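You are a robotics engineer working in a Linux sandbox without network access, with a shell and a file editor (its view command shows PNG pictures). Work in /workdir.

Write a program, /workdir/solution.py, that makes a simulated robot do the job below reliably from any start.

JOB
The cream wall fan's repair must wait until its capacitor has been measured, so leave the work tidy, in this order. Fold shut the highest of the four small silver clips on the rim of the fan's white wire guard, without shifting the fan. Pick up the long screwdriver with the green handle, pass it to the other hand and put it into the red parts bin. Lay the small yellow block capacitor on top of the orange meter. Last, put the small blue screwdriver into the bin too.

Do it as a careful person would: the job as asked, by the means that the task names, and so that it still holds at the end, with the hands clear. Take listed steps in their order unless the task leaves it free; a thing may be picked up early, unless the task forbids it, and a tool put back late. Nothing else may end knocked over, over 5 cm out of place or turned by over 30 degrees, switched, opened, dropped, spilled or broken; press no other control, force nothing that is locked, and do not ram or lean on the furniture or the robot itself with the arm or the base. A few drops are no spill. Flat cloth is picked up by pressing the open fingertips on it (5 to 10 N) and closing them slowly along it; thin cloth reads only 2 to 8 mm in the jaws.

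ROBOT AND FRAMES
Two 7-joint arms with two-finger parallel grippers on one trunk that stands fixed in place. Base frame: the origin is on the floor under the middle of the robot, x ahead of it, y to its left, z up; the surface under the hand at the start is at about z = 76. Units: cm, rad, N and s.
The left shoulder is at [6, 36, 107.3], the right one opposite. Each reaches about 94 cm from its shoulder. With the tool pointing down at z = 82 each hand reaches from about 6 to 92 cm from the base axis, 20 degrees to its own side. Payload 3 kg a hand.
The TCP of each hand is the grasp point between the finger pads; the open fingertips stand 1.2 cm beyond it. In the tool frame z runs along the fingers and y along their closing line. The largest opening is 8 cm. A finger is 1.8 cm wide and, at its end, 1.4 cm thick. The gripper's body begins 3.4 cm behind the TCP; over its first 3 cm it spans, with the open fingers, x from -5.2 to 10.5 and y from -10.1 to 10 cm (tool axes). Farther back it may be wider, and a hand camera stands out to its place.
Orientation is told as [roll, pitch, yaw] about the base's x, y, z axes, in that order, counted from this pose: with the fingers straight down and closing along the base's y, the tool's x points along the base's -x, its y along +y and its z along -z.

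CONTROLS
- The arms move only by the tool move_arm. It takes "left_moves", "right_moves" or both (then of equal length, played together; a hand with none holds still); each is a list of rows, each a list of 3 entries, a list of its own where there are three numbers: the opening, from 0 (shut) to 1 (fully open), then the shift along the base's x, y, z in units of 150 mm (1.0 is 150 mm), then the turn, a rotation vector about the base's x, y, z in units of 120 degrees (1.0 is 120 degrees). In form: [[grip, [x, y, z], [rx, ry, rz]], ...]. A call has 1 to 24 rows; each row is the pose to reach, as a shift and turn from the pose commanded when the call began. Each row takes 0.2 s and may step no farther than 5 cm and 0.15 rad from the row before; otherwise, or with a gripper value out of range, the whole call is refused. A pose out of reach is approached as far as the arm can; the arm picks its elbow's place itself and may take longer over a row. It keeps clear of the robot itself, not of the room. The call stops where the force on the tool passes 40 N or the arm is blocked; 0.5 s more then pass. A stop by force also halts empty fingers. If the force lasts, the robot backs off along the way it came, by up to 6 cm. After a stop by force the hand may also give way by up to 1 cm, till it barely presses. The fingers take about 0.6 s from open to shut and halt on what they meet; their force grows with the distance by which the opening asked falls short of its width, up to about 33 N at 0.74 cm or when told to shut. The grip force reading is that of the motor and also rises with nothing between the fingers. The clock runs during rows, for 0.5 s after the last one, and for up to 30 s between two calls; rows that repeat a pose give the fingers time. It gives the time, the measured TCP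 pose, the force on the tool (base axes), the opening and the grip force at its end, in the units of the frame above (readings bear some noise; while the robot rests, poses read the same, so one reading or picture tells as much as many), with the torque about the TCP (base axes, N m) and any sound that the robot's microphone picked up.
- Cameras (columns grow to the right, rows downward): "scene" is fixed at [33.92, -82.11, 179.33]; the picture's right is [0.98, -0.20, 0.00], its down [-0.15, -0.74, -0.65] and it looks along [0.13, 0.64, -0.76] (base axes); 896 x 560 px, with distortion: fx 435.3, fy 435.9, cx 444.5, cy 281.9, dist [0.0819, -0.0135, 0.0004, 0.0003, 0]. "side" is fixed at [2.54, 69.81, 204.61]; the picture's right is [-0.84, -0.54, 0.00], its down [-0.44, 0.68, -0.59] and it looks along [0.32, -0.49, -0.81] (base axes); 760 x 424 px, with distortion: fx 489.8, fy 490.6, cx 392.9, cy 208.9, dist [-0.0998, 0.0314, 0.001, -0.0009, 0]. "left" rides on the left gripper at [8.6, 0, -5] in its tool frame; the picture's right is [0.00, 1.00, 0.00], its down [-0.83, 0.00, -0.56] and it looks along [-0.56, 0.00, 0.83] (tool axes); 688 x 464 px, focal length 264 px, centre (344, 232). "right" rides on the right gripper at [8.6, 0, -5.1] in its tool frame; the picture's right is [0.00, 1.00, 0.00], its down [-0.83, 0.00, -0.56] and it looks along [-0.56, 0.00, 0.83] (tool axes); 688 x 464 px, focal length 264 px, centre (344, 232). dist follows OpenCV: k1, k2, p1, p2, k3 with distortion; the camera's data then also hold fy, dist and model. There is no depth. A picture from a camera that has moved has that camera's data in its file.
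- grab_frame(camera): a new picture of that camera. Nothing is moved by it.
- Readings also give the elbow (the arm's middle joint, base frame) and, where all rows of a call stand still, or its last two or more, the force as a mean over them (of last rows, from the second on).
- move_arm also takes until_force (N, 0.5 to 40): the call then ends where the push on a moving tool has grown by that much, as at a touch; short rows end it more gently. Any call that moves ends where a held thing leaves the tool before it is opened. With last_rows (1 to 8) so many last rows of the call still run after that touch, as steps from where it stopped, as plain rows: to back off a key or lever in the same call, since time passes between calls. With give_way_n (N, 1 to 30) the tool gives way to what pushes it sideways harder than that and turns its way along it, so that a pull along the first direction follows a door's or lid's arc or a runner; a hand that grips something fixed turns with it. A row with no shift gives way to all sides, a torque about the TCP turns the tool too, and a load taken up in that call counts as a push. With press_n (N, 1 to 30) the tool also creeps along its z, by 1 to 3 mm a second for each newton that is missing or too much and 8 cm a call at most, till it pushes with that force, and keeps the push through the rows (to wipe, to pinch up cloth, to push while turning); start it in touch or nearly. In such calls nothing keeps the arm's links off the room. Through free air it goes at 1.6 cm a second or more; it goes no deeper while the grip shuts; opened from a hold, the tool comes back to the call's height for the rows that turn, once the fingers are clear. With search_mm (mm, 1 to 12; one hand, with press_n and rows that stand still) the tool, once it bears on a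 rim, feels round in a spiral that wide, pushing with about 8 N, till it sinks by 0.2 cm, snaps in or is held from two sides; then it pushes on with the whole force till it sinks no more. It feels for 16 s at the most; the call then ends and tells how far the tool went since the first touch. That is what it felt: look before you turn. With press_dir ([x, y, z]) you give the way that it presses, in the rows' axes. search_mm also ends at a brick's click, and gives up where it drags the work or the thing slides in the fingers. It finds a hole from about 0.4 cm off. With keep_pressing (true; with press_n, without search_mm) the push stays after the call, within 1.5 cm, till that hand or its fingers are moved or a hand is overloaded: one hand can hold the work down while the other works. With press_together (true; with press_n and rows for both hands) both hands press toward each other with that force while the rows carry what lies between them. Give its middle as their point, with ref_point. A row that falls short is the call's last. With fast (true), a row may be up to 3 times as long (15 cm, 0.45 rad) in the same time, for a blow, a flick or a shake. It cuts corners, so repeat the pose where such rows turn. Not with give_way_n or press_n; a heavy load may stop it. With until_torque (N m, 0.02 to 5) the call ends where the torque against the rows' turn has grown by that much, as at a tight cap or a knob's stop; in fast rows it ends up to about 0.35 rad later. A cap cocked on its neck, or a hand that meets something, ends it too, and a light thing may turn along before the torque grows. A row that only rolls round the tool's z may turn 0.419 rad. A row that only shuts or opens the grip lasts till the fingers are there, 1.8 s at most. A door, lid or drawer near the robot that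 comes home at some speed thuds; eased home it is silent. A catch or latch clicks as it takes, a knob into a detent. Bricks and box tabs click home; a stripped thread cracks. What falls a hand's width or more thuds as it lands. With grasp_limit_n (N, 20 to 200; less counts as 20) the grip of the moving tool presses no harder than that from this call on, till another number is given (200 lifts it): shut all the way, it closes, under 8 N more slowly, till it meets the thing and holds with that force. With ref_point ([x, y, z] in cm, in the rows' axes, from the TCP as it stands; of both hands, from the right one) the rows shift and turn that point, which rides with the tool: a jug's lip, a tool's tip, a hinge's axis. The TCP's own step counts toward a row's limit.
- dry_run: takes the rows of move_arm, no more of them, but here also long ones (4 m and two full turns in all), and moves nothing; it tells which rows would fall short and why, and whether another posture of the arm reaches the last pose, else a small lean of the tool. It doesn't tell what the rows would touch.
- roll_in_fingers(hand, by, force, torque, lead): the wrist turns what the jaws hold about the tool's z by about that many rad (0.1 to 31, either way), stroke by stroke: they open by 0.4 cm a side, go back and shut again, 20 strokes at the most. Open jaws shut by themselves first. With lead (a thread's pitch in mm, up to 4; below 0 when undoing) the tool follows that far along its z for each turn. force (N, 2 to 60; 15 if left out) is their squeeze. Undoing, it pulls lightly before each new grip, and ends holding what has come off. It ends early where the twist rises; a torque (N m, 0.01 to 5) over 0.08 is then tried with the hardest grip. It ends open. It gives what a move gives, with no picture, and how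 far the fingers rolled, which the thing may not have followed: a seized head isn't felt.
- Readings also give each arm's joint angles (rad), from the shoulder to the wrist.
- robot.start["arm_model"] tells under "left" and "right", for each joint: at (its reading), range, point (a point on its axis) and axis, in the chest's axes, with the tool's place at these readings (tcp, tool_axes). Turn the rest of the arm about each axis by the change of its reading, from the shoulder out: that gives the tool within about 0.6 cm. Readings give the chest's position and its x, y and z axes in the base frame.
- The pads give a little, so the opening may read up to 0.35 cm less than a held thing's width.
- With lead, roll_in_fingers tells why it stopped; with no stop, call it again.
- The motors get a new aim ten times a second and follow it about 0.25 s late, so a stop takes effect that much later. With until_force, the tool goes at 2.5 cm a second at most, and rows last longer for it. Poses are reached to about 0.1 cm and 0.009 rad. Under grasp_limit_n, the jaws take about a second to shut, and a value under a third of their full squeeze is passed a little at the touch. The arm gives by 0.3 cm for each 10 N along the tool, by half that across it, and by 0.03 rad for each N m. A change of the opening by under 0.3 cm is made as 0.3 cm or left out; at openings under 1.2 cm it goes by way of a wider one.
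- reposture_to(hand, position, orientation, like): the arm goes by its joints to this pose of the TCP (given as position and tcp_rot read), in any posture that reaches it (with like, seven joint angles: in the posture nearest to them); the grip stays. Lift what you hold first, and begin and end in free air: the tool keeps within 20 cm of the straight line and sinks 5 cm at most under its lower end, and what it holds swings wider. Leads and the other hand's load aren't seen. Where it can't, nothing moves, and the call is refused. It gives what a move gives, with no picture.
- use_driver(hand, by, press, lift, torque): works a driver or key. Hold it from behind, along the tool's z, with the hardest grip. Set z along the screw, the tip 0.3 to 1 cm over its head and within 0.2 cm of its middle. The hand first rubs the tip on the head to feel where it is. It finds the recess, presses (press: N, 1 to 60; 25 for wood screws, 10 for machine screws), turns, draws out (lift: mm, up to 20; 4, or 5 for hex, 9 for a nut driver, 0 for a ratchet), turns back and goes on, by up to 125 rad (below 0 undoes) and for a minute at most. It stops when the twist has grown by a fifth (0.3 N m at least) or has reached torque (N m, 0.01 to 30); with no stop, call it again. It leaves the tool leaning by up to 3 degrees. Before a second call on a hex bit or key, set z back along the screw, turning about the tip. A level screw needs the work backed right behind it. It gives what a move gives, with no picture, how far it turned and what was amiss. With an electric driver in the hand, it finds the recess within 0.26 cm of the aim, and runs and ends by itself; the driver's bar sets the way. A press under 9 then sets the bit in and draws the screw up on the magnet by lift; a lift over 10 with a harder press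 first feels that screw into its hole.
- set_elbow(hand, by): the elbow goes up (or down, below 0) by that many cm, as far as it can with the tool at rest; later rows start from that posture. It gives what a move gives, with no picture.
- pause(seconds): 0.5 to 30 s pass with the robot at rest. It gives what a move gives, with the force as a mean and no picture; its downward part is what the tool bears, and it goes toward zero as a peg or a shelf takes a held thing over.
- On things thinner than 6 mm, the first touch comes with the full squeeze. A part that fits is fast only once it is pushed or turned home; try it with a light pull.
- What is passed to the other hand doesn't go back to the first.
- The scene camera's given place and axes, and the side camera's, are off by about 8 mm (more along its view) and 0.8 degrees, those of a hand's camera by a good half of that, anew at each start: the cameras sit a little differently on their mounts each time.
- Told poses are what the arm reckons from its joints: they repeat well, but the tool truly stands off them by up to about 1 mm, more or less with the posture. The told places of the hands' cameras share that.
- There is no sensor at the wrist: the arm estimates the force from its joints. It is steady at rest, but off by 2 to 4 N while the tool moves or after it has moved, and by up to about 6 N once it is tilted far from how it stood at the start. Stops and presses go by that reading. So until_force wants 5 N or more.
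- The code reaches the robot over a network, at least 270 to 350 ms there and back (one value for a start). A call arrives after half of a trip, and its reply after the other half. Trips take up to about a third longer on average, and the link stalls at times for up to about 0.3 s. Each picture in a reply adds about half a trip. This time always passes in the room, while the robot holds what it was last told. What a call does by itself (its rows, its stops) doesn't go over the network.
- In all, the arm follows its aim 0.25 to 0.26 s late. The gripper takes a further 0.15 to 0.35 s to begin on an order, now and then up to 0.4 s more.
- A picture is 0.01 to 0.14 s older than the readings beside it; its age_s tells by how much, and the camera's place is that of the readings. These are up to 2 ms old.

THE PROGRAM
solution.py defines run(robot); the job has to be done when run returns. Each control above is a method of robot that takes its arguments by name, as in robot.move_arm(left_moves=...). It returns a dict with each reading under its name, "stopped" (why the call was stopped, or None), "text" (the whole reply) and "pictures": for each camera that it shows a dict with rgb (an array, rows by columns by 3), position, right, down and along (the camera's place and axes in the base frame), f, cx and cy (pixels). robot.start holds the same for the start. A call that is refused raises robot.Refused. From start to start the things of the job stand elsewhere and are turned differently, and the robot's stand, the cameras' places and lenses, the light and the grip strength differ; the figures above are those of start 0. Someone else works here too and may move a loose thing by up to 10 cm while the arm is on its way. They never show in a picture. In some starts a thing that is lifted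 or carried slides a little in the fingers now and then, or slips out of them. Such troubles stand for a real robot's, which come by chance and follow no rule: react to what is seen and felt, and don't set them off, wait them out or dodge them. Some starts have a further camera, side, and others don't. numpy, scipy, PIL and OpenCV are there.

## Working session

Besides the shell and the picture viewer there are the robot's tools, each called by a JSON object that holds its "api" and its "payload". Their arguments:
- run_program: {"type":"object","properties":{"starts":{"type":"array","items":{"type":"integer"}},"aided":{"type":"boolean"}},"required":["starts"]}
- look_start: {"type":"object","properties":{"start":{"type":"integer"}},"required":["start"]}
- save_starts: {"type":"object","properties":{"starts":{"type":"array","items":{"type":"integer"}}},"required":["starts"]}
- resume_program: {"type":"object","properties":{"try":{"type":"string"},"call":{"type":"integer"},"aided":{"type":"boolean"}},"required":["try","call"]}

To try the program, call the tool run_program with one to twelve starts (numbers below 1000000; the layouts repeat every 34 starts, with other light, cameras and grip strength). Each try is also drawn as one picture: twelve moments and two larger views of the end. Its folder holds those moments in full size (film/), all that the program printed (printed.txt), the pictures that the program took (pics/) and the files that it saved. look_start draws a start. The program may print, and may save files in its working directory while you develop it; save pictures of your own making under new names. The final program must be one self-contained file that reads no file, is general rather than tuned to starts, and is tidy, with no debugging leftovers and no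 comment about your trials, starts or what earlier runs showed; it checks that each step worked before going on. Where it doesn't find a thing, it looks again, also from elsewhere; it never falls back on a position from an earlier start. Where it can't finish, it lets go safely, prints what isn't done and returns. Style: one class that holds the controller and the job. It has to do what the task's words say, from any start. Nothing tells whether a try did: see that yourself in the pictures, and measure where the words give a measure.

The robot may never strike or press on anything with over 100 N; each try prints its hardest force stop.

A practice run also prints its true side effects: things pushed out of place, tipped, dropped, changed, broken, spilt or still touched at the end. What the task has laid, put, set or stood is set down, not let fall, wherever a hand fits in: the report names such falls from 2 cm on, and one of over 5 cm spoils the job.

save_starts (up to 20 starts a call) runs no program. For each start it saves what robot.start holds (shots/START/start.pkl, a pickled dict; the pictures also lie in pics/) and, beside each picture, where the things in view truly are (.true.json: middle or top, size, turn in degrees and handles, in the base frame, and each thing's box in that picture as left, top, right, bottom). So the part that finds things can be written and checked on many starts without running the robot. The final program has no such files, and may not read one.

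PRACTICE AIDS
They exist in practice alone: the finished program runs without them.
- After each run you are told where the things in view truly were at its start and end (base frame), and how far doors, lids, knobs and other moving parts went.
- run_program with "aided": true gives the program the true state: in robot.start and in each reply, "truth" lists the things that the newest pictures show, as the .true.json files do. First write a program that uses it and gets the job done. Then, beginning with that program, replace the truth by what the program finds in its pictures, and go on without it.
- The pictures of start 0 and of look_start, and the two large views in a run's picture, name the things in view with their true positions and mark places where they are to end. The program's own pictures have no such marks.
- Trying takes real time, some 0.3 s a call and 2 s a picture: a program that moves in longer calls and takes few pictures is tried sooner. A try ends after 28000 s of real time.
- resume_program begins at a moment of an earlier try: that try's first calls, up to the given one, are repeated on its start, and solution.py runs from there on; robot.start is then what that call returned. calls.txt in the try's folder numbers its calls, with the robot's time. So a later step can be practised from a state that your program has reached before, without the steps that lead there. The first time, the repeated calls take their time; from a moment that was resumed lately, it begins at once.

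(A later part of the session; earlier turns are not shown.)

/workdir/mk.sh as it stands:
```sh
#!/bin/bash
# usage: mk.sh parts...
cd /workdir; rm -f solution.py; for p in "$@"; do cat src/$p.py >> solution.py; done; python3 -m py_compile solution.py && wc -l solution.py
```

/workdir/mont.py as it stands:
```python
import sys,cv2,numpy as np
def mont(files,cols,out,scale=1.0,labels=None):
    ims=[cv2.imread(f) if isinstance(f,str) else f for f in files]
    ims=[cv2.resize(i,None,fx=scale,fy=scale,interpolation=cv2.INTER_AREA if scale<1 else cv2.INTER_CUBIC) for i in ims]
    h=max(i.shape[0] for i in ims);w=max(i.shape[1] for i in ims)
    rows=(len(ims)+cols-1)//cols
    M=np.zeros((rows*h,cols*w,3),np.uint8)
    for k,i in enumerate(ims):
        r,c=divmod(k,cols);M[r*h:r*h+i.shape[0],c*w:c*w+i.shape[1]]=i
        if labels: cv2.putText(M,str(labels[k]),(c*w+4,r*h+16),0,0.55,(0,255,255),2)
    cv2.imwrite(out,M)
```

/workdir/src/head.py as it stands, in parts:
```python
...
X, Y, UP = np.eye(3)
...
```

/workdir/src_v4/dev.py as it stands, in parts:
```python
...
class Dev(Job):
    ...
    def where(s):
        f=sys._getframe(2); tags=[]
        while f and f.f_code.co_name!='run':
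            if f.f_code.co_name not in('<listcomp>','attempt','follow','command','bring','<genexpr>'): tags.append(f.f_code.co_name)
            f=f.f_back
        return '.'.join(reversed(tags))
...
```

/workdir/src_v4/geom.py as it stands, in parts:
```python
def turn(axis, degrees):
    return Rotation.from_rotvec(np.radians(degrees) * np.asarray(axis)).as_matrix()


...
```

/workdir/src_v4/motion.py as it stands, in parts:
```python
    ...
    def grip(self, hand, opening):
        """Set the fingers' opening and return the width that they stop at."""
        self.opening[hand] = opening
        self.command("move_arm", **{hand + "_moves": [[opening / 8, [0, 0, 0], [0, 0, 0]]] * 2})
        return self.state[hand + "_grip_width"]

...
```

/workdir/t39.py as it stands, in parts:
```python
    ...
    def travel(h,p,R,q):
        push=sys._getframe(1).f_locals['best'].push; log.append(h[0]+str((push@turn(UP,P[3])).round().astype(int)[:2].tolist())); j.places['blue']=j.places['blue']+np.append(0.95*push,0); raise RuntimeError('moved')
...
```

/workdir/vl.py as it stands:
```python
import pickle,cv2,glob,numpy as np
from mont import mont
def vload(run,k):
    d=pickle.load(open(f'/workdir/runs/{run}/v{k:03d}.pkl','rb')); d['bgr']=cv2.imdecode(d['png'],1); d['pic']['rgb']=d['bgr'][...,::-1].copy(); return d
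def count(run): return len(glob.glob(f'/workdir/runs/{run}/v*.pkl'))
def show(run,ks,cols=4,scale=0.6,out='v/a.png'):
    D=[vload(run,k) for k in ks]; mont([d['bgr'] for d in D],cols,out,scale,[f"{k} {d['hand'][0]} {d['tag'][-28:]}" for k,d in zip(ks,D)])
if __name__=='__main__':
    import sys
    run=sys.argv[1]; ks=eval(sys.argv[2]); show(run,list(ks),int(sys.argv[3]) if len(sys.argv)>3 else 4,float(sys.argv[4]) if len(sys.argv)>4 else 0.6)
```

{"api": "run_program", "payload": {"starts": [102,103,104,105,107,114,116,118,121,131,132,135]}}

```text
start 102: the program ran to its end; ended at 431 s after 161 calls; force stops 0; side effects: none; picture: runs/035_start102/film.png
truly, at the start (base frame, cm): upper loop-side guard clip middle [78.3, 22.6, 106.0], turned to 80.0 degrees (shut 0.0, open 80.0); green screwdriver middle [83.2, -30.3, 77.4], turned 11.0 degrees; odds bin middle [35.5, -23.6, 82.2], turned -90.0 degrees; old capacitor middle [45.2, 2.3, 76.9], turned 146.0 degrees; capacitor meter middle [30.5, 23.3, 78.3], turned -54.0 degrees; small blue screwdriver middle [47.1, -53.8, 76.8], turned 56.0 degrees; fan rotor middle [90.8, 15.5, 92.5], turned to -0.0 degrees (shut 0.0, open 360.0); red motor lead middle [75.5, 10.3, 83.2]; fan head middle [82.0, 9.6, 86.1], turned to 0.1 degrees (shut 0.0, open 35.0)
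truly, at the end (base frame, cm): green screwdriver middle [35.7, -24.2, 77.6], turned -180.0 degrees; odds bin middle [35.5, -23.6, 82.2], turned -90.0 degrees; old capacitor middle [30.6, 23.8, 80.5], turned 128.0 degrees; capacitor meter middle [30.5, 23.3, 78.3], turned -54.0 degrees; small blue screwdriver middle [33.3, -25.2, 77.9], turned 86.0 degrees
truly, parts that move: upper loop-side guard clip turns from 0 (shut) to 80 (open) degrees: 80 at the start, 0.1 to 80 on the way, 0.1 at the end; fan rotor turns from 0 (shut) to 360 (open) degrees: -0 at the start, -0.1 to -0 on the way, -0.1 at the end; fan head turns from 0 (shut) to 35 (open) degrees: 0.1 at the start, 0.1 to 0.1 on the way, 0.1 at the end; pliers handle turns from 0 (shut) to 32 (open) degrees: 0.2 at the start, 0.2 to 0.2 on the way, 0.2 at the end; meter test key slides from 0 (shut) to 2 (open) mm: -0 at the start, -0 to -0 on the way, -0 at the end; fan tilt joint turns from 0 (shut) to 25 (open) degrees: -0 at the start, -0 to -0 on the way, -0 at the end; meter needle turns from 0 (shut) to 90 (open) degrees: 0 at the start, 0 to 0 on the way, 0 at the end; upper neck-side guard clip turns from 0 (shut) to 80 (open) degrees: 80 at the start, 80 to 80 on the way, 80 at the end
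Trying to put the blue screwdriver in the bin: the blue left the right hand.
All done.

start 103: the program ran to its end; ended at 362 s after 145 calls; force stops 0; side effects: none; picture: runs/035_start103/film.png
truly, at the start (base frame, cm): upper loop-side guard clip middle [83.3, 37.7, 106.0], turned to 80.0 degrees (shut 0.0, open 80.0); green screwdriver middle [88.2, -15.2, 77.4], turned 11.0 degrees; odds bin middle [43.9, -10.3, 82.2], turned -17.0 degrees; old capacitor middle [50.3, 12.4, 76.9], turned -33.0 degrees; capacitor meter middle [40.2, 25.3, 78.3], turned -52.0 degrees; small blue screwdriver middle [34.2, -39.7, 76.8], turned -24.0 degrees
truly, at the end (base frame, cm): upper loop-side guard clip middle [84.2, 37.9, 106.3], turned to 0.1 degrees (shut 0.0, open 80.0); green screwdriver middle [44.0, -10.5, 77.6], turned -105.0 degrees; odds bin middle [43.9, -10.3, 82.2], turned -17.0 degrees; old capacitor middle [40.2, 25.9, 80.5], turned 127.0 degrees; capacitor meter middle [40.2, 25.3, 78.3], turned -53.0 degrees; small blue screwdriver middle [41.4, -11.9, 77.7], turned -14.0 degrees
truly, parts that move: upper loop-side guard clip turns from 0 (shut) to 80 (open) degrees: 80 at the start, 0.1 to 80 on the way, 0.1 at the end; pliers handle turns from 0 (shut) to 32 (open) degrees: 0.2 at the start, 0.2 to 0.2 on the way, 0.2 at the end; meter test key slides from 0 (shut) to 2 (open) mm: -0 at the start, -0 to -0 on the way, -0 at the end; fan head turns from 0 (shut) to 35 (open) degrees: 0.1 at the start, 0.1 to 0.1 on the way, 0.1 at the end; fan rotor turns from 0 (shut) to 360 (open) degrees: -0 at the start, -0.1 to -0 on the way, -0.1 at the end; fan tilt joint turns from 0 (shut) to 25 (open) degrees: -0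 at the start, -0 to -0 on the way, -0 at the end; meter needle turns from 0 (shut) to 90 (open) degrees: 0 at the start, 0 to 0 on the way, 0 at the end; upper neck-side guard clip turns from 0 (shut) to 80 (open) degrees: 80 at the start, 80 to 80 on the way, 80 at the end
All done.

start 104: the program ran to its end; ended at 389 s after 151 calls; force stops 0; side effects: none; picture: runs/035_start104/film.png
truly, at the start (base frame, cm): upper loop-side guard clip middle [83.3, 37.7, 106.0], turned to 80.0 degrees (shut 0.0, open 80.0); green screwdriver middle [88.2, -15.2, 77.4], turned 11.0 degrees; odds bin middle [38.6, -18.1, 82.2], turned -74.0 degrees; old capacitor middle [47.6, -2.6, 76.9], turned -177.0 degrees; capacitor meter middle [33.2, 33.6, 78.3], turned 14.0 degrees; small blue screwdriver middle [46.8, -38.2, 76.8], turned 105.0 degrees
truly, at the end (base frame, cm): upper loop-side guard clip middle [84.2, 37.9, 106.3], turned to 0.1 degrees (shut 0.0, open 80.0); green screwdriver middle [38.7, -18.2, 77.6], turned 16.0 degrees; odds bin middle [38.6, -18.1, 82.2], turned -74.0 degrees; old capacitor middle [32.8, 33.8, 80.5], turned -168.0 degrees; capacitor meter middle [33.2, 33.6, 78.3], turned 14.0 degrees; small blue screwdriver middle [36.5, -20.7, 78.3], turned 96.0 degrees
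truly, parts that move: upper loop-side guard clip turns from 0 (shut) to 80 (open) degrees: 80 at the start, 0.1 to 80 on the way, 0.1 at the end; pliers handle turns from 0 (shut) to 32 (open) degrees: 0.2 at the start, 0.2 to 0.2 on the way, 0.2 at the end; meter test key slides from 0 (shut) to 2 (open) mm: -0 at the start, -0 to -0 on the way, -0 at the end; meter needle turns from 0 (shut) to 90 (open) degrees: 0 at the start, 0 to 0 on the way, 0 at the end; fan head turns from 0 (shut) to 35 (open) degrees: 0.1 at the start, 0.1 to 0.1 on the way, 0.1 at the end; fan rotor turns from 0 (shut) to 360 (open) degrees: -0 at the start, -0.1 to -0 on the way, -0.1 at the end; fan tilt joint turns from 0 (shut) to 25 (open) degrees: -0 at the start, -0 to -0 on the way, -0 at the end; upper neck-side guard clip turns from 0 (shut) to 80 (open) degrees: 80 at the start, 80 to 80 on the way, 80 at the end
All done.

start 105: the program ran to its end; ended at 390 s after 145 calls; force stops 0; side effects: none; picture: runs/035_start105/film.png
truly, at the start (base frame, cm): upper loop-side guard clip middle [78.3, 32.6, 106.0], turned to 80.0 degrees (shut 0.0, open 80.0); green screwdriver middle [83.2, -20.3, 77.4], turned 11.0 degrees; odds bin middle [38.8, -17.0, 82.2], turned 27.0 degrees; old capacitor middle [28.9, 3.6, 76.9], turned 47.0 degrees; capacitor meter middle [32.0, 15.0, 78.3], turned 108.0 degrees; small blue screwdriver middle [44.5, -37.2, 76.8], turned 4.0 degrees
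truly, at the end (base frame, cm): green screwdriver middle [37.8, -18.2, 77.6], turned 120.0 degrees; odds bin middle [38.8, -17.0, 82.2], turned 27.0 degrees; old capacitor middle [31.6, 14.5, 80.5], turned 108.0 degrees; capacitor meter middle [32.0, 15.0, 78.3], turned 108.0 degrees; small blue screwdriver middle [38.1, -21.2, 78.9], turned 22.0 degrees
truly, parts that move: upper loop-side guard clip turns from 0 (shut) to 80 (open) degrees: 80 at the start, 0.1 to 80 on the way, 0.1 at the end; pliers handle turns from 0 (shut) to 32 (open) degrees: 0.2 at the start, 0.2 to 0.2 on the way, 0.2 at the end; meter needle turns from 0 (shut) to 90 (open) degrees: 0 at the start, 0 to 0 on the way, 0 at the end; meter test key slides from 0 (shut) to 2 (open) mm: -0 at the start, -0 to -0 on the way, -0 at the end; fan head turns from 0 (shut) to 35 (open) degrees: 0.1 at the start, 0.1 to 0.1 on the way, 0.1 at the end; fan rotor turns from 0 (shut) to 360 (open) degrees: -0 at the start, -0 to -0 on the way, -0 at the end; fan tilt joint turns from 0 (shut) to 25 (open) degrees: -0 at the start, -0 to -0 on the way, -0 at the end; fan speed knob turns from 0 (shut) to 135 (open) degrees: 0 at the start, 0 to 0 on the way, 0 at the end
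All done.

start 107: the program ran to its end; ended at 386 s after 139 calls; force stops 0; side effects: none; picture: runs/035_start107/film.png
truly, at the start (base frame, cm): upper loop-side guard clip middle [88.3, 32.6, 106.0], turned to 80.0 degrees (shut 0.0, open 80.0); green screwdriver middle [93.2, -20.3, 77.4], turned 11.0 degrees; odds bin middle [43.0, -17.9, 82.2], turned 27.0 degrees; old capacitor middle [53.6, 3.6, 76.9], turned 40.0 degrees; capacitor meter middle [44.7, 21.6, 78.3], turned 156.0 degrees; small blue screwdriver middle [36.6, -39.5, 76.8], turned -90.0 degrees
truly, at the end (base frame, cm): upper loop-side guard clip middle [89.2, 32.9, 106.3], turned to 0.1 degrees (shut 0.0, open 80.0); green screwdriver middle [41.9, -14.7, 77.6], turned 151.0 degrees; odds bin middle [42.9, -17.8, 82.2], turned 27.0 degrees; old capacitor middle [44.2, 21.4, 80.5], turned 154.0 degrees; capacitor meter middle [44.7, 21.6, 78.3], turned 156.0 degrees; small blue screwdriver middle [42.2, -21.4, 77.2], turned 18.0 degrees
truly, parts that move: upper loop-side guard clip turns from 0 (shut) to 80 (open) degrees: 80 at the start, 0.1 to 80 on the way, 0.1 at the end; meter test key slides from 0 (shut) to 2 (open) mm: -0 at the start, -0 to -0 on the way, -0 at the end; fan head turns from 0 (shut) to 35 (open) degrees: 0.1 at the start, 0.1 to 0.1 on the way, 0.1 at the end; meter needle turns from 0 (shut) to 90 (open) degrees: 0 at the start, 0 to 0 on the way, 0 at the end; fan rotor turns from 0 (shut) to 360 (open) degrees: -0 at the start, -0.1 to -0 on the way, -0.1 at the end; fan tilt joint turns from 0 (shut) to 25 (open) degrees: -0 at the start, -0 to -0 on the way, -0 at the end; upper neck-side guard clip turns from 0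 (shut) to 80 (open) degrees: 80 at the start, 80 to 80 on the way, 80 at the end; fan speed knob turns from 0 (shut) to 135 (open) degrees: 0 at the start, 0 to 0 on the way, 0 at the end
Trying to pass the green screwdriver over and put it in the bin: the green left the left hand.
All done.

start 114: the program ran to its end; ended at 392 s after 147 calls; force stops 0; side effects: none; picture: runs/035_start114/film.png
truly, at the start (base frame, cm): upper loop-side guard clip middle [78.3, 32.7, 106.0], turned to 80.0 degrees (shut 0.0, open 80.0); green screwdriver middle [83.2, -20.2, 77.4], turned 11.0 degrees; odds bin middle [39.1, -14.4, 82.2], turned -85.0 degrees; old capacitor middle [35.1, 0.3, 76.9], turned 38.0 degrees; capacitor meter middle [45.2, 30.4, 78.3], turned -60.0 degrees; small blue screwdriver middle [44.4, -38.1, 76.8], turned 85.0 degrees; meter needle middle [47.7, 33.4, 79.8], turned to 0.0 degrees (shut 0.0, open 90.0); meter test key middle [39.0, 26.8, 79.8], slid to -0.0 (shut 0.0, open 0.2)
truly, at the end (base frame, cm): upper loop-side guard clip middle [79.2, 32.9, 106.3], turned to 0.1 degrees (shut 0.0, open 80.0); green screwdriver middle [38.7, -14.5, 77.6], turned 4.0 degrees; odds bin middle [39.1, -14.4, 82.2], turned -85.0 degrees; old capacitor middle [45.6, 30.3, 80.8], turned -59.0 degrees; capacitor meter middle [45.2, 30.4, 78.3], turned -60.0 degrees; small blue screwdriver middle [36.8, -16.8, 78.3], turned 94.0 degrees
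truly, parts that move: upper loop-side guard clip turns from 0 (shut) to 80 (open) degrees: 80 at the start, 0.1 to 80 on the way, 0.1 at the end; meter needle turns from 0 (shut) to 90 (open) degrees: 0 at the start, 0 to 0 on the way, 0 at the end; meter test key slides from 0 (shut) to 2 (open) mm: -0 at the start, -0 to -0 on the way, -0 at the end; fan head turns from 0 (shut) to 35 (open) degrees: 0.1 at the start, 0.1 to 0.1 on the way, 0.1 at the end; pliers handle turns from 0 (shut) to 32 (open) degrees: 0.2 at the start, 0.2 to 0.2 on the way, 0.2 at the end; fan rotor turns from 0 (shut) to 360 (open) degrees: -0 at the start, -0.1 to -0 on the way, -0.1 at the end; fan tilt joint turns from 0 (shut) to 25 (open) degrees: -0 at the start, -0 to -0 on the way, -0 at the end; upper neck-side guard clip turns from 0 (shut) to 80 (open) degrees: 80 at the start, 80 to 80 on the way, 80 at the end
All done.

start 116: the program ran to its end; ended at 372 s after 142 calls; force stops 0; side effects: none; picture: runs/035_start116/film.png
truly, at the start (base frame, cm): upper loop-side guard clip middle [83.3, 37.6, 106.0], turned to 80.0 degrees (shut 0.0, open 80.0); green screwdriver middle [88.2, -15.3, 77.4], turned 11.0 degrees; odds bin middle [44.0, -17.1, 82.2], turned -89.0 degrees; old capacitor middle [31.5, 14.2, 76.9], turned 105.0 degrees; capacitor meter middle [45.0, 42.6, 78.3], turned 29.0 degrees; small blue screwdriver middle [33.2, -36.4, 76.8], turned 90.0 degrees; meter test key middle [48.5, 36.3, 79.8], slid to -0.0 (shut 0.0, open 0.2)
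truly, at the end (base frame, cm): upper loop-side guard clip middle [84.2, 37.9, 106.3], turned to 0.1 degrees (shut 0.0, open 80.0); green screwdriver middle [44.5, -17.8, 77.6], turned -178.0 degrees; odds bin middle [44.0, -17.1, 82.2], turned -89.0 degrees; old capacitor middle [44.6, 42.7, 80.5], turned -151.0 degrees; capacitor meter middle [45.0, 42.6, 78.3], turned 29.0 degrees; small blue screwdriver middle [41.5, -19.3, 77.8], turned 91.0 degrees
truly, parts that move: upper loop-side guard clip turns from 0 (shut) to 80 (open) degrees: 80 at the start, 0.1 to 80 on the way, 0.1 at the end; meter test key slides from 0 (shut) to 2 (open) mm: -0 at the start, -0 to -0 on the way, -0 at the end; pliers handle turns from 0 (shut) to 32 (open) degrees: 0.2 at the start, 0.2 to 0.2 on the way, 0.2 at the end; fan head turns from 0 (shut) to 35 (open) degrees: 0.1 at the start, 0.1 to 0.1 on the way, 0.1 at the end; fan rotor turns from 0 (shut) to 360 (open) degrees: -0 at the start, -0 to -0 on the way, -0 at the end; fan tilt joint turns from 0 (shut) to 25 (open) degrees: -0 at the start, -0 to -0 on the way, -0 at the end; meter needle turns from 0 (shut) to 90 (open) degrees: 0 at the start, 0 to 0 on the way, 0 at the end; upper neck-side guard clip turns from 0 (shut) to 80 (open) degrees: 80 at the start, 80 to 80 on the way, 80 at the end
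All done.

start 118: the program ran to its end; ended at 458 s after 170 calls; force stops 0; side effects: none; picture: runs/035_start118/film.png
truly, at the start (base frame, cm): upper loop-side guard clip middle [78.3, 37.6, 106.0], turned to 80.0 degrees (shut 0.0, open 80.0); green screwdriver middle [83.2, -15.3, 77.4], turned 11.0 degrees; odds bin middle [29.6, -0.5, 82.2], turned -179.0 degrees; old capacitor middle [31.7, 15.6, 76.9], turned 112.0 degrees; capacitor meter middle [43.7, 37.7, 78.3], turned 111.0 degrees; small blue screwdriver middle [41.9, -19.4, 76.8], turned 44.0 degrees
truly, at the end (base frame, cm): upper loop-side guard clip middle [79.2, 37.9, 106.3], turned to 0.1 degrees (shut 0.0, open 80.0); green screwdriver middle [29.5, -0.6, 77.6], turned -90.0 degrees; odds bin middle [29.6, -0.5, 82.2], turned -179.0 degrees; old capacitor middle [43.4, 37.7, 81.1], turned 99.0 degrees; capacitor meter middle [43.7, 37.7, 78.3], turned 111.0 degrees; small blue screwdriver middle [27.5, 1.7, 78.3], turned -7.0 degrees
truly, parts that move: upper loop-side guard clip turns from 0 (shut) to 80 (open) degrees: 80 at the start, 0.1 to 80 on the way, 0.1 at the end; pliers handle turns from 0 (shut) to 32 (open) degrees: 0.2 at the start, 0.2 to 0.2 on the way, 0.2 at the end; meter test key slides from 0 (shut) to 2 (open) mm: -0 at the start, -0 to -0 on the way, -0 at the end; fan head turns from 0 (shut) to 35 (open) degrees: 0.1 at the start, 0.1 to 0.1 on the way, 0.1 at the end; fan rotor turns from 0 (shut) to 360 (open) degrees: -0 at the start, -0 to -0 on the way, -0 at the end; fan tilt joint turns from 0 (shut) to 25 (open) degrees: -0 at the start, -0 to -0 on the way, -0 at the end; meter needle turns from 0 (shut) to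 90 (open) degrees: 0 at the start, 0 to 0 on the way, 0 at the end; upper neck-side guard clip turns from 0 (shut) to 80 (open) degrees: 80 at the start, 80 to 80 on the way, 80 at the end
Trying to lay the capacitor on the meter: the right arm found no way.
Trying to lay the capacitor on the meter: the capacitor is not between the fingers.
All done.

start 121: the program ran to its end; ended at 398 s after 146 calls; force stops 0; side effects: none; picture: runs/035_start121/film.png
truly, at the start (base frame, cm): upper loop-side guard clip middle [78.3, 32.6, 106.0], turned to 80.0 degrees (shut 0.0, open 80.0); green screwdriver middle [83.2, -20.3, 77.4], turned 11.0 degrees; odds bin middle [37.0, -15.0, 82.2], turned 0.0 degrees; old capacitor middle [47.3, -8.7, 76.9], turned -106.0 degrees; capacitor meter middle [40.5, 10.4, 78.3], turned 0.0 degrees; small blue screwdriver middle [35.5, -34.6, 76.8], turned 43.0 degrees
truly, at the end (base frame, cm): upper loop-side guard clip middle [79.2, 32.9, 106.3], turned to 0.1 degrees (shut 0.0, open 80.0); green screwdriver middle [37.0, -15.1, 77.6], turned -91.0 degrees; odds bin middle [37.0, -15.0, 82.2], turned 0.0 degrees; old capacitor middle [40.3, 10.6, 80.5], turned 0.0 degrees; capacitor meter middle [40.5, 10.5, 78.3], turned 0.0 degrees; small blue screwdriver middle [35.0, -17.3, 77.7], turned 4.0 degrees
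truly, parts that move: upper loop-side guard clip turns from 0 (shut) to 80 (open) degrees: 80 at the start, 0.1 to 80 on the way, 0.1 at the end; fan head turns from 0 (shut) to 35 (open) degrees: 0.1 at the start, 0.1 to 0.1 on the way, 0.1 at the end; meter test key slides from 0 (shut) to 2 (open) mm: -0 at the start, -0 to -0 on the way, -0 at the end; pliers handle turns from 0 (shut) to 32 (open) degrees: 0.2 at the start, 0.2 to 0.2 on the way, 0.2 at the end; meter needle turns from 0 (shut) to 90 (open) degrees: 0 at the start, 0 to 0 on the way, 0 at the end; fan rotor turns from 0 (shut) to 360 (open) degrees: -0 at the start, -0.1 to -0 on the way, -0.1 at the end; fan tilt joint turns from 0 (shut) to 25 (open) degrees: -0 at the start, -0 to -0 on the way, -0 at the end; upper neck-side guard clip turns from 0 (shut) to 80 (open) degrees: 80 at the start, 80 to 80 on the way, 80 at the end
All done.

start 131: the program ran to its end; ended at 409 s after 150 calls; force stops 0; side effects: none; picture: runs/035_start131/film.png
truly, at the start (base frame, cm): upper loop-side guard clip middle [93.3, 37.6, 106.0], turned to 80.0 degrees (shut 0.0, open 80.0); green screwdriver middle [98.2, -15.3, 77.4], turned 11.0 degrees; odds bin middle [54.1, -17.5, 82.2], turned -91.0 degrees; old capacitor middle [48.1, 9.6, 76.9], turned 81.0 degrees; capacitor meter middle [47.6, 27.5, 78.3], turned -16.0 degrees; small blue screwdriver middle [46.5, -37.9, 76.8], turned 98.0 degrees
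truly, at the end (base frame, cm): green screwdriver middle [54.3, -17.7, 77.6], turned 179.0 degrees; odds bin middle [53.8, -17.6, 82.2], turned -90.0 degrees; old capacitor middle [47.3, 27.9, 80.5], turned 164.0 degrees; capacitor meter middle [47.6, 27.5, 78.3], turned -16.0 degrees; small blue screwdriver middle [51.5, -19.5, 77.8], turned 82.0 degrees
truly, parts that move: upper loop-side guard clip turns from 0 (shut) to 80 (open) degrees: 80 at the start, 0.1 to 80 on the way, 0.1 at the end; meter test key slides from 0 (shut) to 2 (open) mm: -0 at the start, -0 to -0 on the way, -0 at the end; fan head turns from 0 (shut) to 35 (open) degrees: 0.1 at the start, 0.1 to 0.1 on the way, 0.1 at the end; meter needle turns from 0 (shut) to 90 (open) degrees: 0 at the start, 0 to 0 on the way, 0 at the end; fan rotor turns from 0 (shut) to 360 (open) degrees: -0 at the start, -0.1 to -0 on the way, -0.1 at the end; fan tilt joint turns from 0 (shut) to 25 (open) degrees: -0 at the start, -0 to -0 on the way, -0 at the end; upper neck-side guard clip turns from 0 (shut) to 80 (open) degrees: 80 at the start, 80 to 80 on the way, 80 at the end; lower loop-side guard clip turns from 0 (shut) to 80 (open) degrees: 80 at the start, 80 to 80 on the way, 80 at the end
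Trying to lay the capacitor on the meter: the capacitor is not between the fingers.
All done.

start 132: the program ran to its end; ended at 390 s after 143 calls; force stops 0; side effects: none; picture: runs/035_start132/film.png
truly, at the start (base frame, cm): upper loop-side guard clip middle [78.3, 27.7, 106.0], turned to 80.0 degrees (shut 0.0, open 80.0); green screwdriver middle [83.2, -25.2, 77.4], turned 11.0 degrees; odds bin middle [33.8, -15.7, 82.2], turned 17.0 degrees; old capacitor middle [41.8, 1.7, 76.9], turned 152.0 degrees; capacitor meter middle [37.7, 20.0, 78.3], turned -143.0 degrees; small blue screwdriver middle [42.7, -38.0, 76.8], turned -69.0 degrees; red motor lead middle [75.5, 15.3, 83.2]; fan rotor middle [90.8, 20.5, 92.5], turned to -0.0 degrees (shut 0.0, open 360.0); fan head middle [82.0, 14.6, 86.1], turned to 0.1 degrees (shut 0.0, open 35.0)
truly, at the end (base frame, cm): green screwdriver middle [33.7, -16.2, 77.6], turned -73.0 degrees; odds bin middle [33.8, -15.7, 82.2], turned 17.0 degrees; old capacitor middle [37.8, 19.8, 80.8], turned 32.0 degrees; capacitor meter middle [37.7, 20.0, 78.3], turned -143.0 degrees; small blue screwdriver middle [32.7, -18.7, 77.8], turned 20.0 degrees
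truly, parts that move: upper loop-side guard clip turns from 0 (shut) to 80 (open) degrees: 80 at the start, 0.1 to 80 on the way, 0.1 at the end; fan rotor turns from 0 (shut) to 360 (open) degrees: -0 at the start, -0.1 to -0 on the way, -0.1 at the end; fan head turns from 0 (shut) to 35 (open) degrees: 0.1 at the start, 0.1 to 0.1 on the way, 0.1 at the end; pliers handle turns from 0 (shut) to 32 (open) degrees: 0.2 at the start, 0.2 to 0.2 on the way, 0.2 at the end; meter test key slides from 0 (shut) to 2 (open) mm: -0 at the start, -0 to -0 on the way, -0 at the end; fan tilt joint turns from 0 (shut) to 25 (open) degrees: -0 at the start, -0 to -0 on the way, -0 at the end; meter needle turns from 0 (shut) to 90 (open) degrees: 0 at the start, 0 to 0 on the way, 0 at the end; upper neck-side guard clip turns from 0 (shut) to 80 (open) degrees: 80 at the start, 80 to 80 on the way, 80 at the end
All done.

start 135: the program ran to its end; ended at 440 s after 162 calls; force stops 0; side effects: none; picture: runs/035_start135/film.png
truly, at the start (base frame, cm): upper loop-side guard clip middle [93.3, 37.7, 106.0], turned to 80.0 degrees (shut 0.0, open 80.0); green screwdriver middle [98.2, -15.2, 77.4], turned 11.0 degrees; odds bin middle [46.5, -5.9, 82.2], turned 166.0 degrees; old capacitor middle [52.4, 16.3, 76.9], turned -114.0 degrees; capacitor meter middle [63.7, 27.0, 78.3], turned -166.0 degrees; small blue screwdriver middle [39.5, -28.4, 76.8], turned 90.0 degrees
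truly, at the end (base frame, cm): green screwdriver middle [46.3, -5.7, 77.6], turned -104.0 degrees; odds bin middle [46.5, -5.9, 82.2], turned 166.0 degrees; old capacitor middle [63.9, 26.7, 80.5], turned 15.0 degrees; capacitor meter middle [63.7, 27.0, 78.3], turned -166.0 degrees; small blue screwdriver middle [45.2, -3.2, 78.4], turned -21.0 degrees
truly, parts that move: upper loop-side guard clip turns from 0 (shut) to 80 (open) degrees: 80 at the start, 0.1 to 80 on the way, 0.1 at the end; meter test key slides from 0 (shut) to 2 (open) mm: -0 at the start, -0 to -0 on the way, -0 at the end; fan head turns from 0 (shut) to 35 (open) degrees: 0.1 at the start, 0.1 to 0.1 on the way, 0.1 at the end; meter needle turns from 0 (shut) to 90 (open) degrees: 0 at the start, 0 to 0 on the way, 0 at the end; fan rotor turns from 0 (shut) to 360 (open) degrees: -0 at the start, -0.1 to -0 on the way, -0.1 at the end; fan tilt joint turns from 0 (shut) to 25 (open) degrees: -0 at the start, -0 to -0 on the way, -0 at the end; upper neck-side guard clip turns from 0 (shut) to 80 (open) degrees: 80 at the start, 80 to 80 on the way, 80 at the end; lower loop-side guard clip turns from 0 (shut) to 80 (open) degrees: 80 at the start, 80 to 80 on the way, 80 at the end
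Trying to put the blue screwdriver in the bin: the blue is not between the fingers.
All done.
```

```bash
cd /workdir && grep -E "left the tool|REFUSED|40 N|blocked" runs/035_*/log.txt | cut -c10-170; grep -B7 -A3 "the green left" runs/035_start107/log.txt | cut -c1-140;  sed -n '/STEP lay the cap/,/STEP put the blue/p' runs/035_start118/log.txt | grep -E "STILL|LOC|put\.|close_on" | cut -c1-150; python3 vl.py 035_start118 "$(grep -E 'pic.*(put.still_there|left look_at|right look_at)' runs/035_start118/log.txt | awk '{print $2}' | tail -4 | head -2 | python3 -c 'import sys;print([int(x) for x in sys.stdin])')" 2 1.0
```

```text
start102/log.txt:  353 put.travel.carry r [35.0, -32.4, 96.0] F[0, -2, 1] w0.0 q[-0.0, -0.4, 0.4, 2.8, -0.3, 1.1, -1.0] stopped in row 12 (right hand): the held 
start104/log.txt:REFUSED reposture_to right it found no way there; nothing moved [36.3246979360739, 10.379338772217576, 92.99999999999997]
start107/log.txt:  234 put.travel.carry l [40.4, -12.9, 108.0] F[0, 0, -2] w0.0 q[0.7, 0.1, 0.2, 1.9, -0.0, 1.1, -3.2] stopped in row 5 (left hand): the held thi
start116/log.txt:REFUSED reposture_to right it found no way there; nothing moved [36.36063649629381, 10.404492743465688, 90.62651410711041]
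start118/log.txt:REFUSED reposture_to right it found no way there; nothing moved [31.642029607058497, 15.691103010519754, 92.03492424049175]
start118/log.txt:REFUSED reposture_to right it found no way there; nothing moved [31.642029607058497, 15.691103010519754, 92.03492424049175]
start118/log.txt:REFUSED reposture_to right it found no way there; nothing moved [31.642029607058497, 15.691103010519754, 92.03492424049175]
start118/log.txt:REFUSED reposture_to right it found no way there; nothing moved [31.642029607058497, 15.691103010519754, 92.03492424049175]
  211 hand_over.release.shift.glide r [66.1, -27.9, 87.9] F[-2, -1, 3] w3.96 q[0.2, 0.8, -0.3, 1.5, 0.9, 1.6, 1.7] 
  212 hand_over.release.shift.glide r [68.5, -32.3, 91.7] F[0, 0, 3] w3.96 q[0.1, 0.8, -0.4, 1.4, 0.9, 1.7, 1.7] 
  217 put.park.travel.swing r [30.0, -78.0, 124.0] F[1, -1, 2] w3.96 q[-1.1, -0.2, 0.0, 1.9, -0.0, 1.5, -1.1] 
  221 put.travel.shift.glide l [69.2, -13.4, 108.1] F[0, -2, -2] w0.44 q[0.8, 0.5, -0.1, 1.5, 1.2, 0.4, 0.7] 
  226 put.travel.carry l [56.4, -13.2, 108.0] F[0, 1, -1] w0.44 q[0.7, 0.3, 0.1, 1.8, 0.7, 0.7, -1.2] 
  232 put.travel.carry l [43.0, -13.1, 108.0] F[-1, 0, 0] w0.44 q[0.7, 0.2, 0.2, 1.9, 0.1, 1.1, -2.9] 
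  234 put.travel.carry l [40.4, -12.9, 108.0] F[0, 0, -2] w0.0 q[0.7, 0.1, 0.2, 1.9, -0.0, 1.1, -3.2] stopped in row 5 (left hand): the held
PRINT Trying to pass the green screwdriver over and put it in the bin: the green left the left hand.
  237 find.look_at.park.travel.swing.swing l [35.2, 32.6, 116.0] F[-1, 0, 0] w0.0 q[0.1, -0.9, 0.0, 2.6, 0.0, 1.4, -2.0] 
  240 find.look_at.park.travel.swing.swing l [30.0, 78.0, 124.0] F[0, 0, 0] w0.0 q[-1.0, -0.2, -0.0, 1.9, -0.0, 1.5, -1.0] 
  244 find.look_at.travel.swing r [51.2, -21.3, 104.3] F[1, 1, 1] w3.96 q[-0.0, 0.0, 0.3, 2.1, 0.1, 1.4, 0.2] 
LOC capacitor [31.8, 15.4, 76.0, 112.8]  [(0.96, 32, 15, 113)]
LOC capacitor [31.8, 15.4, 76.0, 112.3]  [(0.96, 32, 15, 112)]
LOC capacitor [31.9, 15.2, 76.0, 111.2]  [(0.85, 32, 15, 111)]
STILL capacitor score 0.00 apart 11.79 
LOC capacitor [27.5, 21.0, 76.0, 112.4]  [(0.97, 27, 21, 112), (0.96, 27, 21, 112), (0.96, 27, 21, 112)]
LOC capacitor [27.5, 21.0, 76.0, 112.5]  [(0.97, 27, 21, 112)]
STILL capacitor score 0.94 apart 0.07 
  360 pick.take.close_on.grip l [27.8, 21.1, 78.0] F[0, -2, 2] w4.58 q[0.3, 0.3, 0.1, 2.7, 0.8, 0.9, 0.2] 
  364 put.travel.shift.glide l [27.7, 21.1, 87.0] F[2, -2, -4] w4.58 q[0.2, -0.1, 0.0, 2.8, 0.7, 1.1, 0.4] 
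  367 put.travel.carry l [43.6, 37.8, 87.1] F[0, -3, -5] w4.58 q[0.0, 0.3, -0.2, 2.2, 0.2, 1.4, 0.1] 
  368 put.travel.glide l [43.6, 37.7, 85.8] F[0, -1, -3] w4.58 q[0.0, 0.3, -0.2, 2.3, 0.2, 1.3, 0.1] 
  [pic 36 left put.still_there]
STILL meter score 0.77 apart 0.23 
  371 put.lower.glide l [43.6, 37.8, 82.5] F[1, -2, 0] w4.58 q[0.0, 0.4, -0.1, 2.2, 0.2, 1.3, 0.1] 
  373 put.lower.glide l [43.6, 37.7, 82.2] F[1, -2, -1] w4.58 q[0.0, 0.4, -0.1, 2.2, 0.2, 1.3, 0.1] stopped in row 5 (left hand): the force on the too
  374 put.lower.shift.glide l [43.6, 37.8, 82.4] F[2, -1, -3] w4.58 q[0.0, 0.4, -0.1, 2.2, 0.2, 1.3, 0.1] 
  376 put.release.grip l [43.6, 37.8, 82.4] F[2, -2, -3] w6.18 q[0.0, 0.4, -0.1, 2.2, 0.2, 1.3, 0.1] 
  377 put.release.shift.glide l [43.6, 37.8, 84.2] F[1, -2, -4] w6.18 q[0.0, 0.4, -0.2, 2.2, 0.2, 1.3, 0.1] 
  378 put.release.shift.glide l [43.6, 37.7, 88.6] F[0, -2, -4] w6.18 q[0.0, 0.3, -0.2, 2.2, 0.2, 1.4, 0.1] 
LOC meter [43.7, 37.7, 76.0, 111.7]  [(0.86, 44, 38, 112), (0.39, 40, 35, 314)]
LOC capacitor [43.4, 37.5, 79.6, 96.3]  [(0.96, 43, 38, 96)]
```

View /workdir/v/a.png

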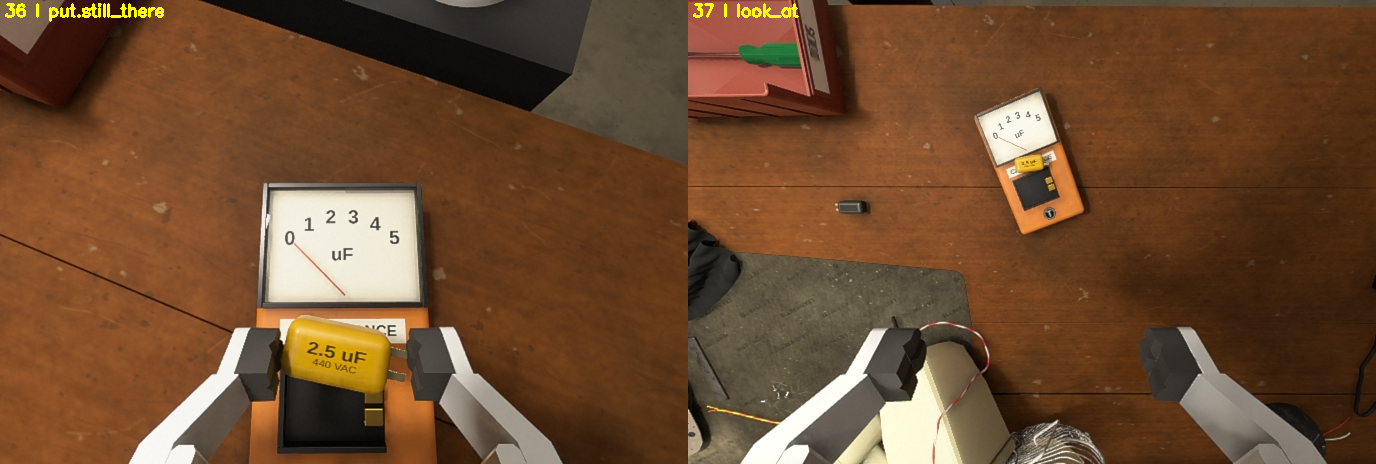

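```bash
cd /workdir && cat mi.sh && cat > src/inj2.py <<'E'

class Inj(Dev):
    left=3
    def follow(s,hand,points,rots,**k):
        l=s.held.get(hand)
        if l and l.name=='green' and s.passed and s.left and 'put.travel.carry' in s.where()+'.carry' and 'put' in s.where():
            mid=points+rots@(l.origin+l.axes@[-4,0,1.25]); b=s.places['bin']; loc=(mid-b[:3])@turn(UP,b[3])
            edge=np.abs(loc[:,:2])-[7.5,11.75]; e=edge.max(1); rows=np.flatnonzero((e<3)&(e>-4))
            if len(rows):
                n=np.random.default_rng().choice(rows)+1; s.left-=1
                super().follow(hand,points[:n],rots[:n]); d=rots[n-1]@l.axes[:,0]@turn(UP,b[3])
                print('inject at',loc[n-1].round(1),'heading',round(np.degrees(np.arctan2(d[1],d[0]))))
                s.grip(hand,1.5); s.grip(hand,0)
        return super().follow(hand,points,rots,**k)
    def shut_clip(s): pass
    def bring(s,name):
        if name!='capacitor': super().bring(name)
Dev0,Dev=Dev,Inj
E
./mk.sh head geom motion cam vis steps dev inj2
```

```text
#!/bin/bash
cd /workdir; ./mk.sh head geom motion cam vis steps dev inj; sed -i "s/@MODES@/$1/" solution.py
1286 solution.py
```

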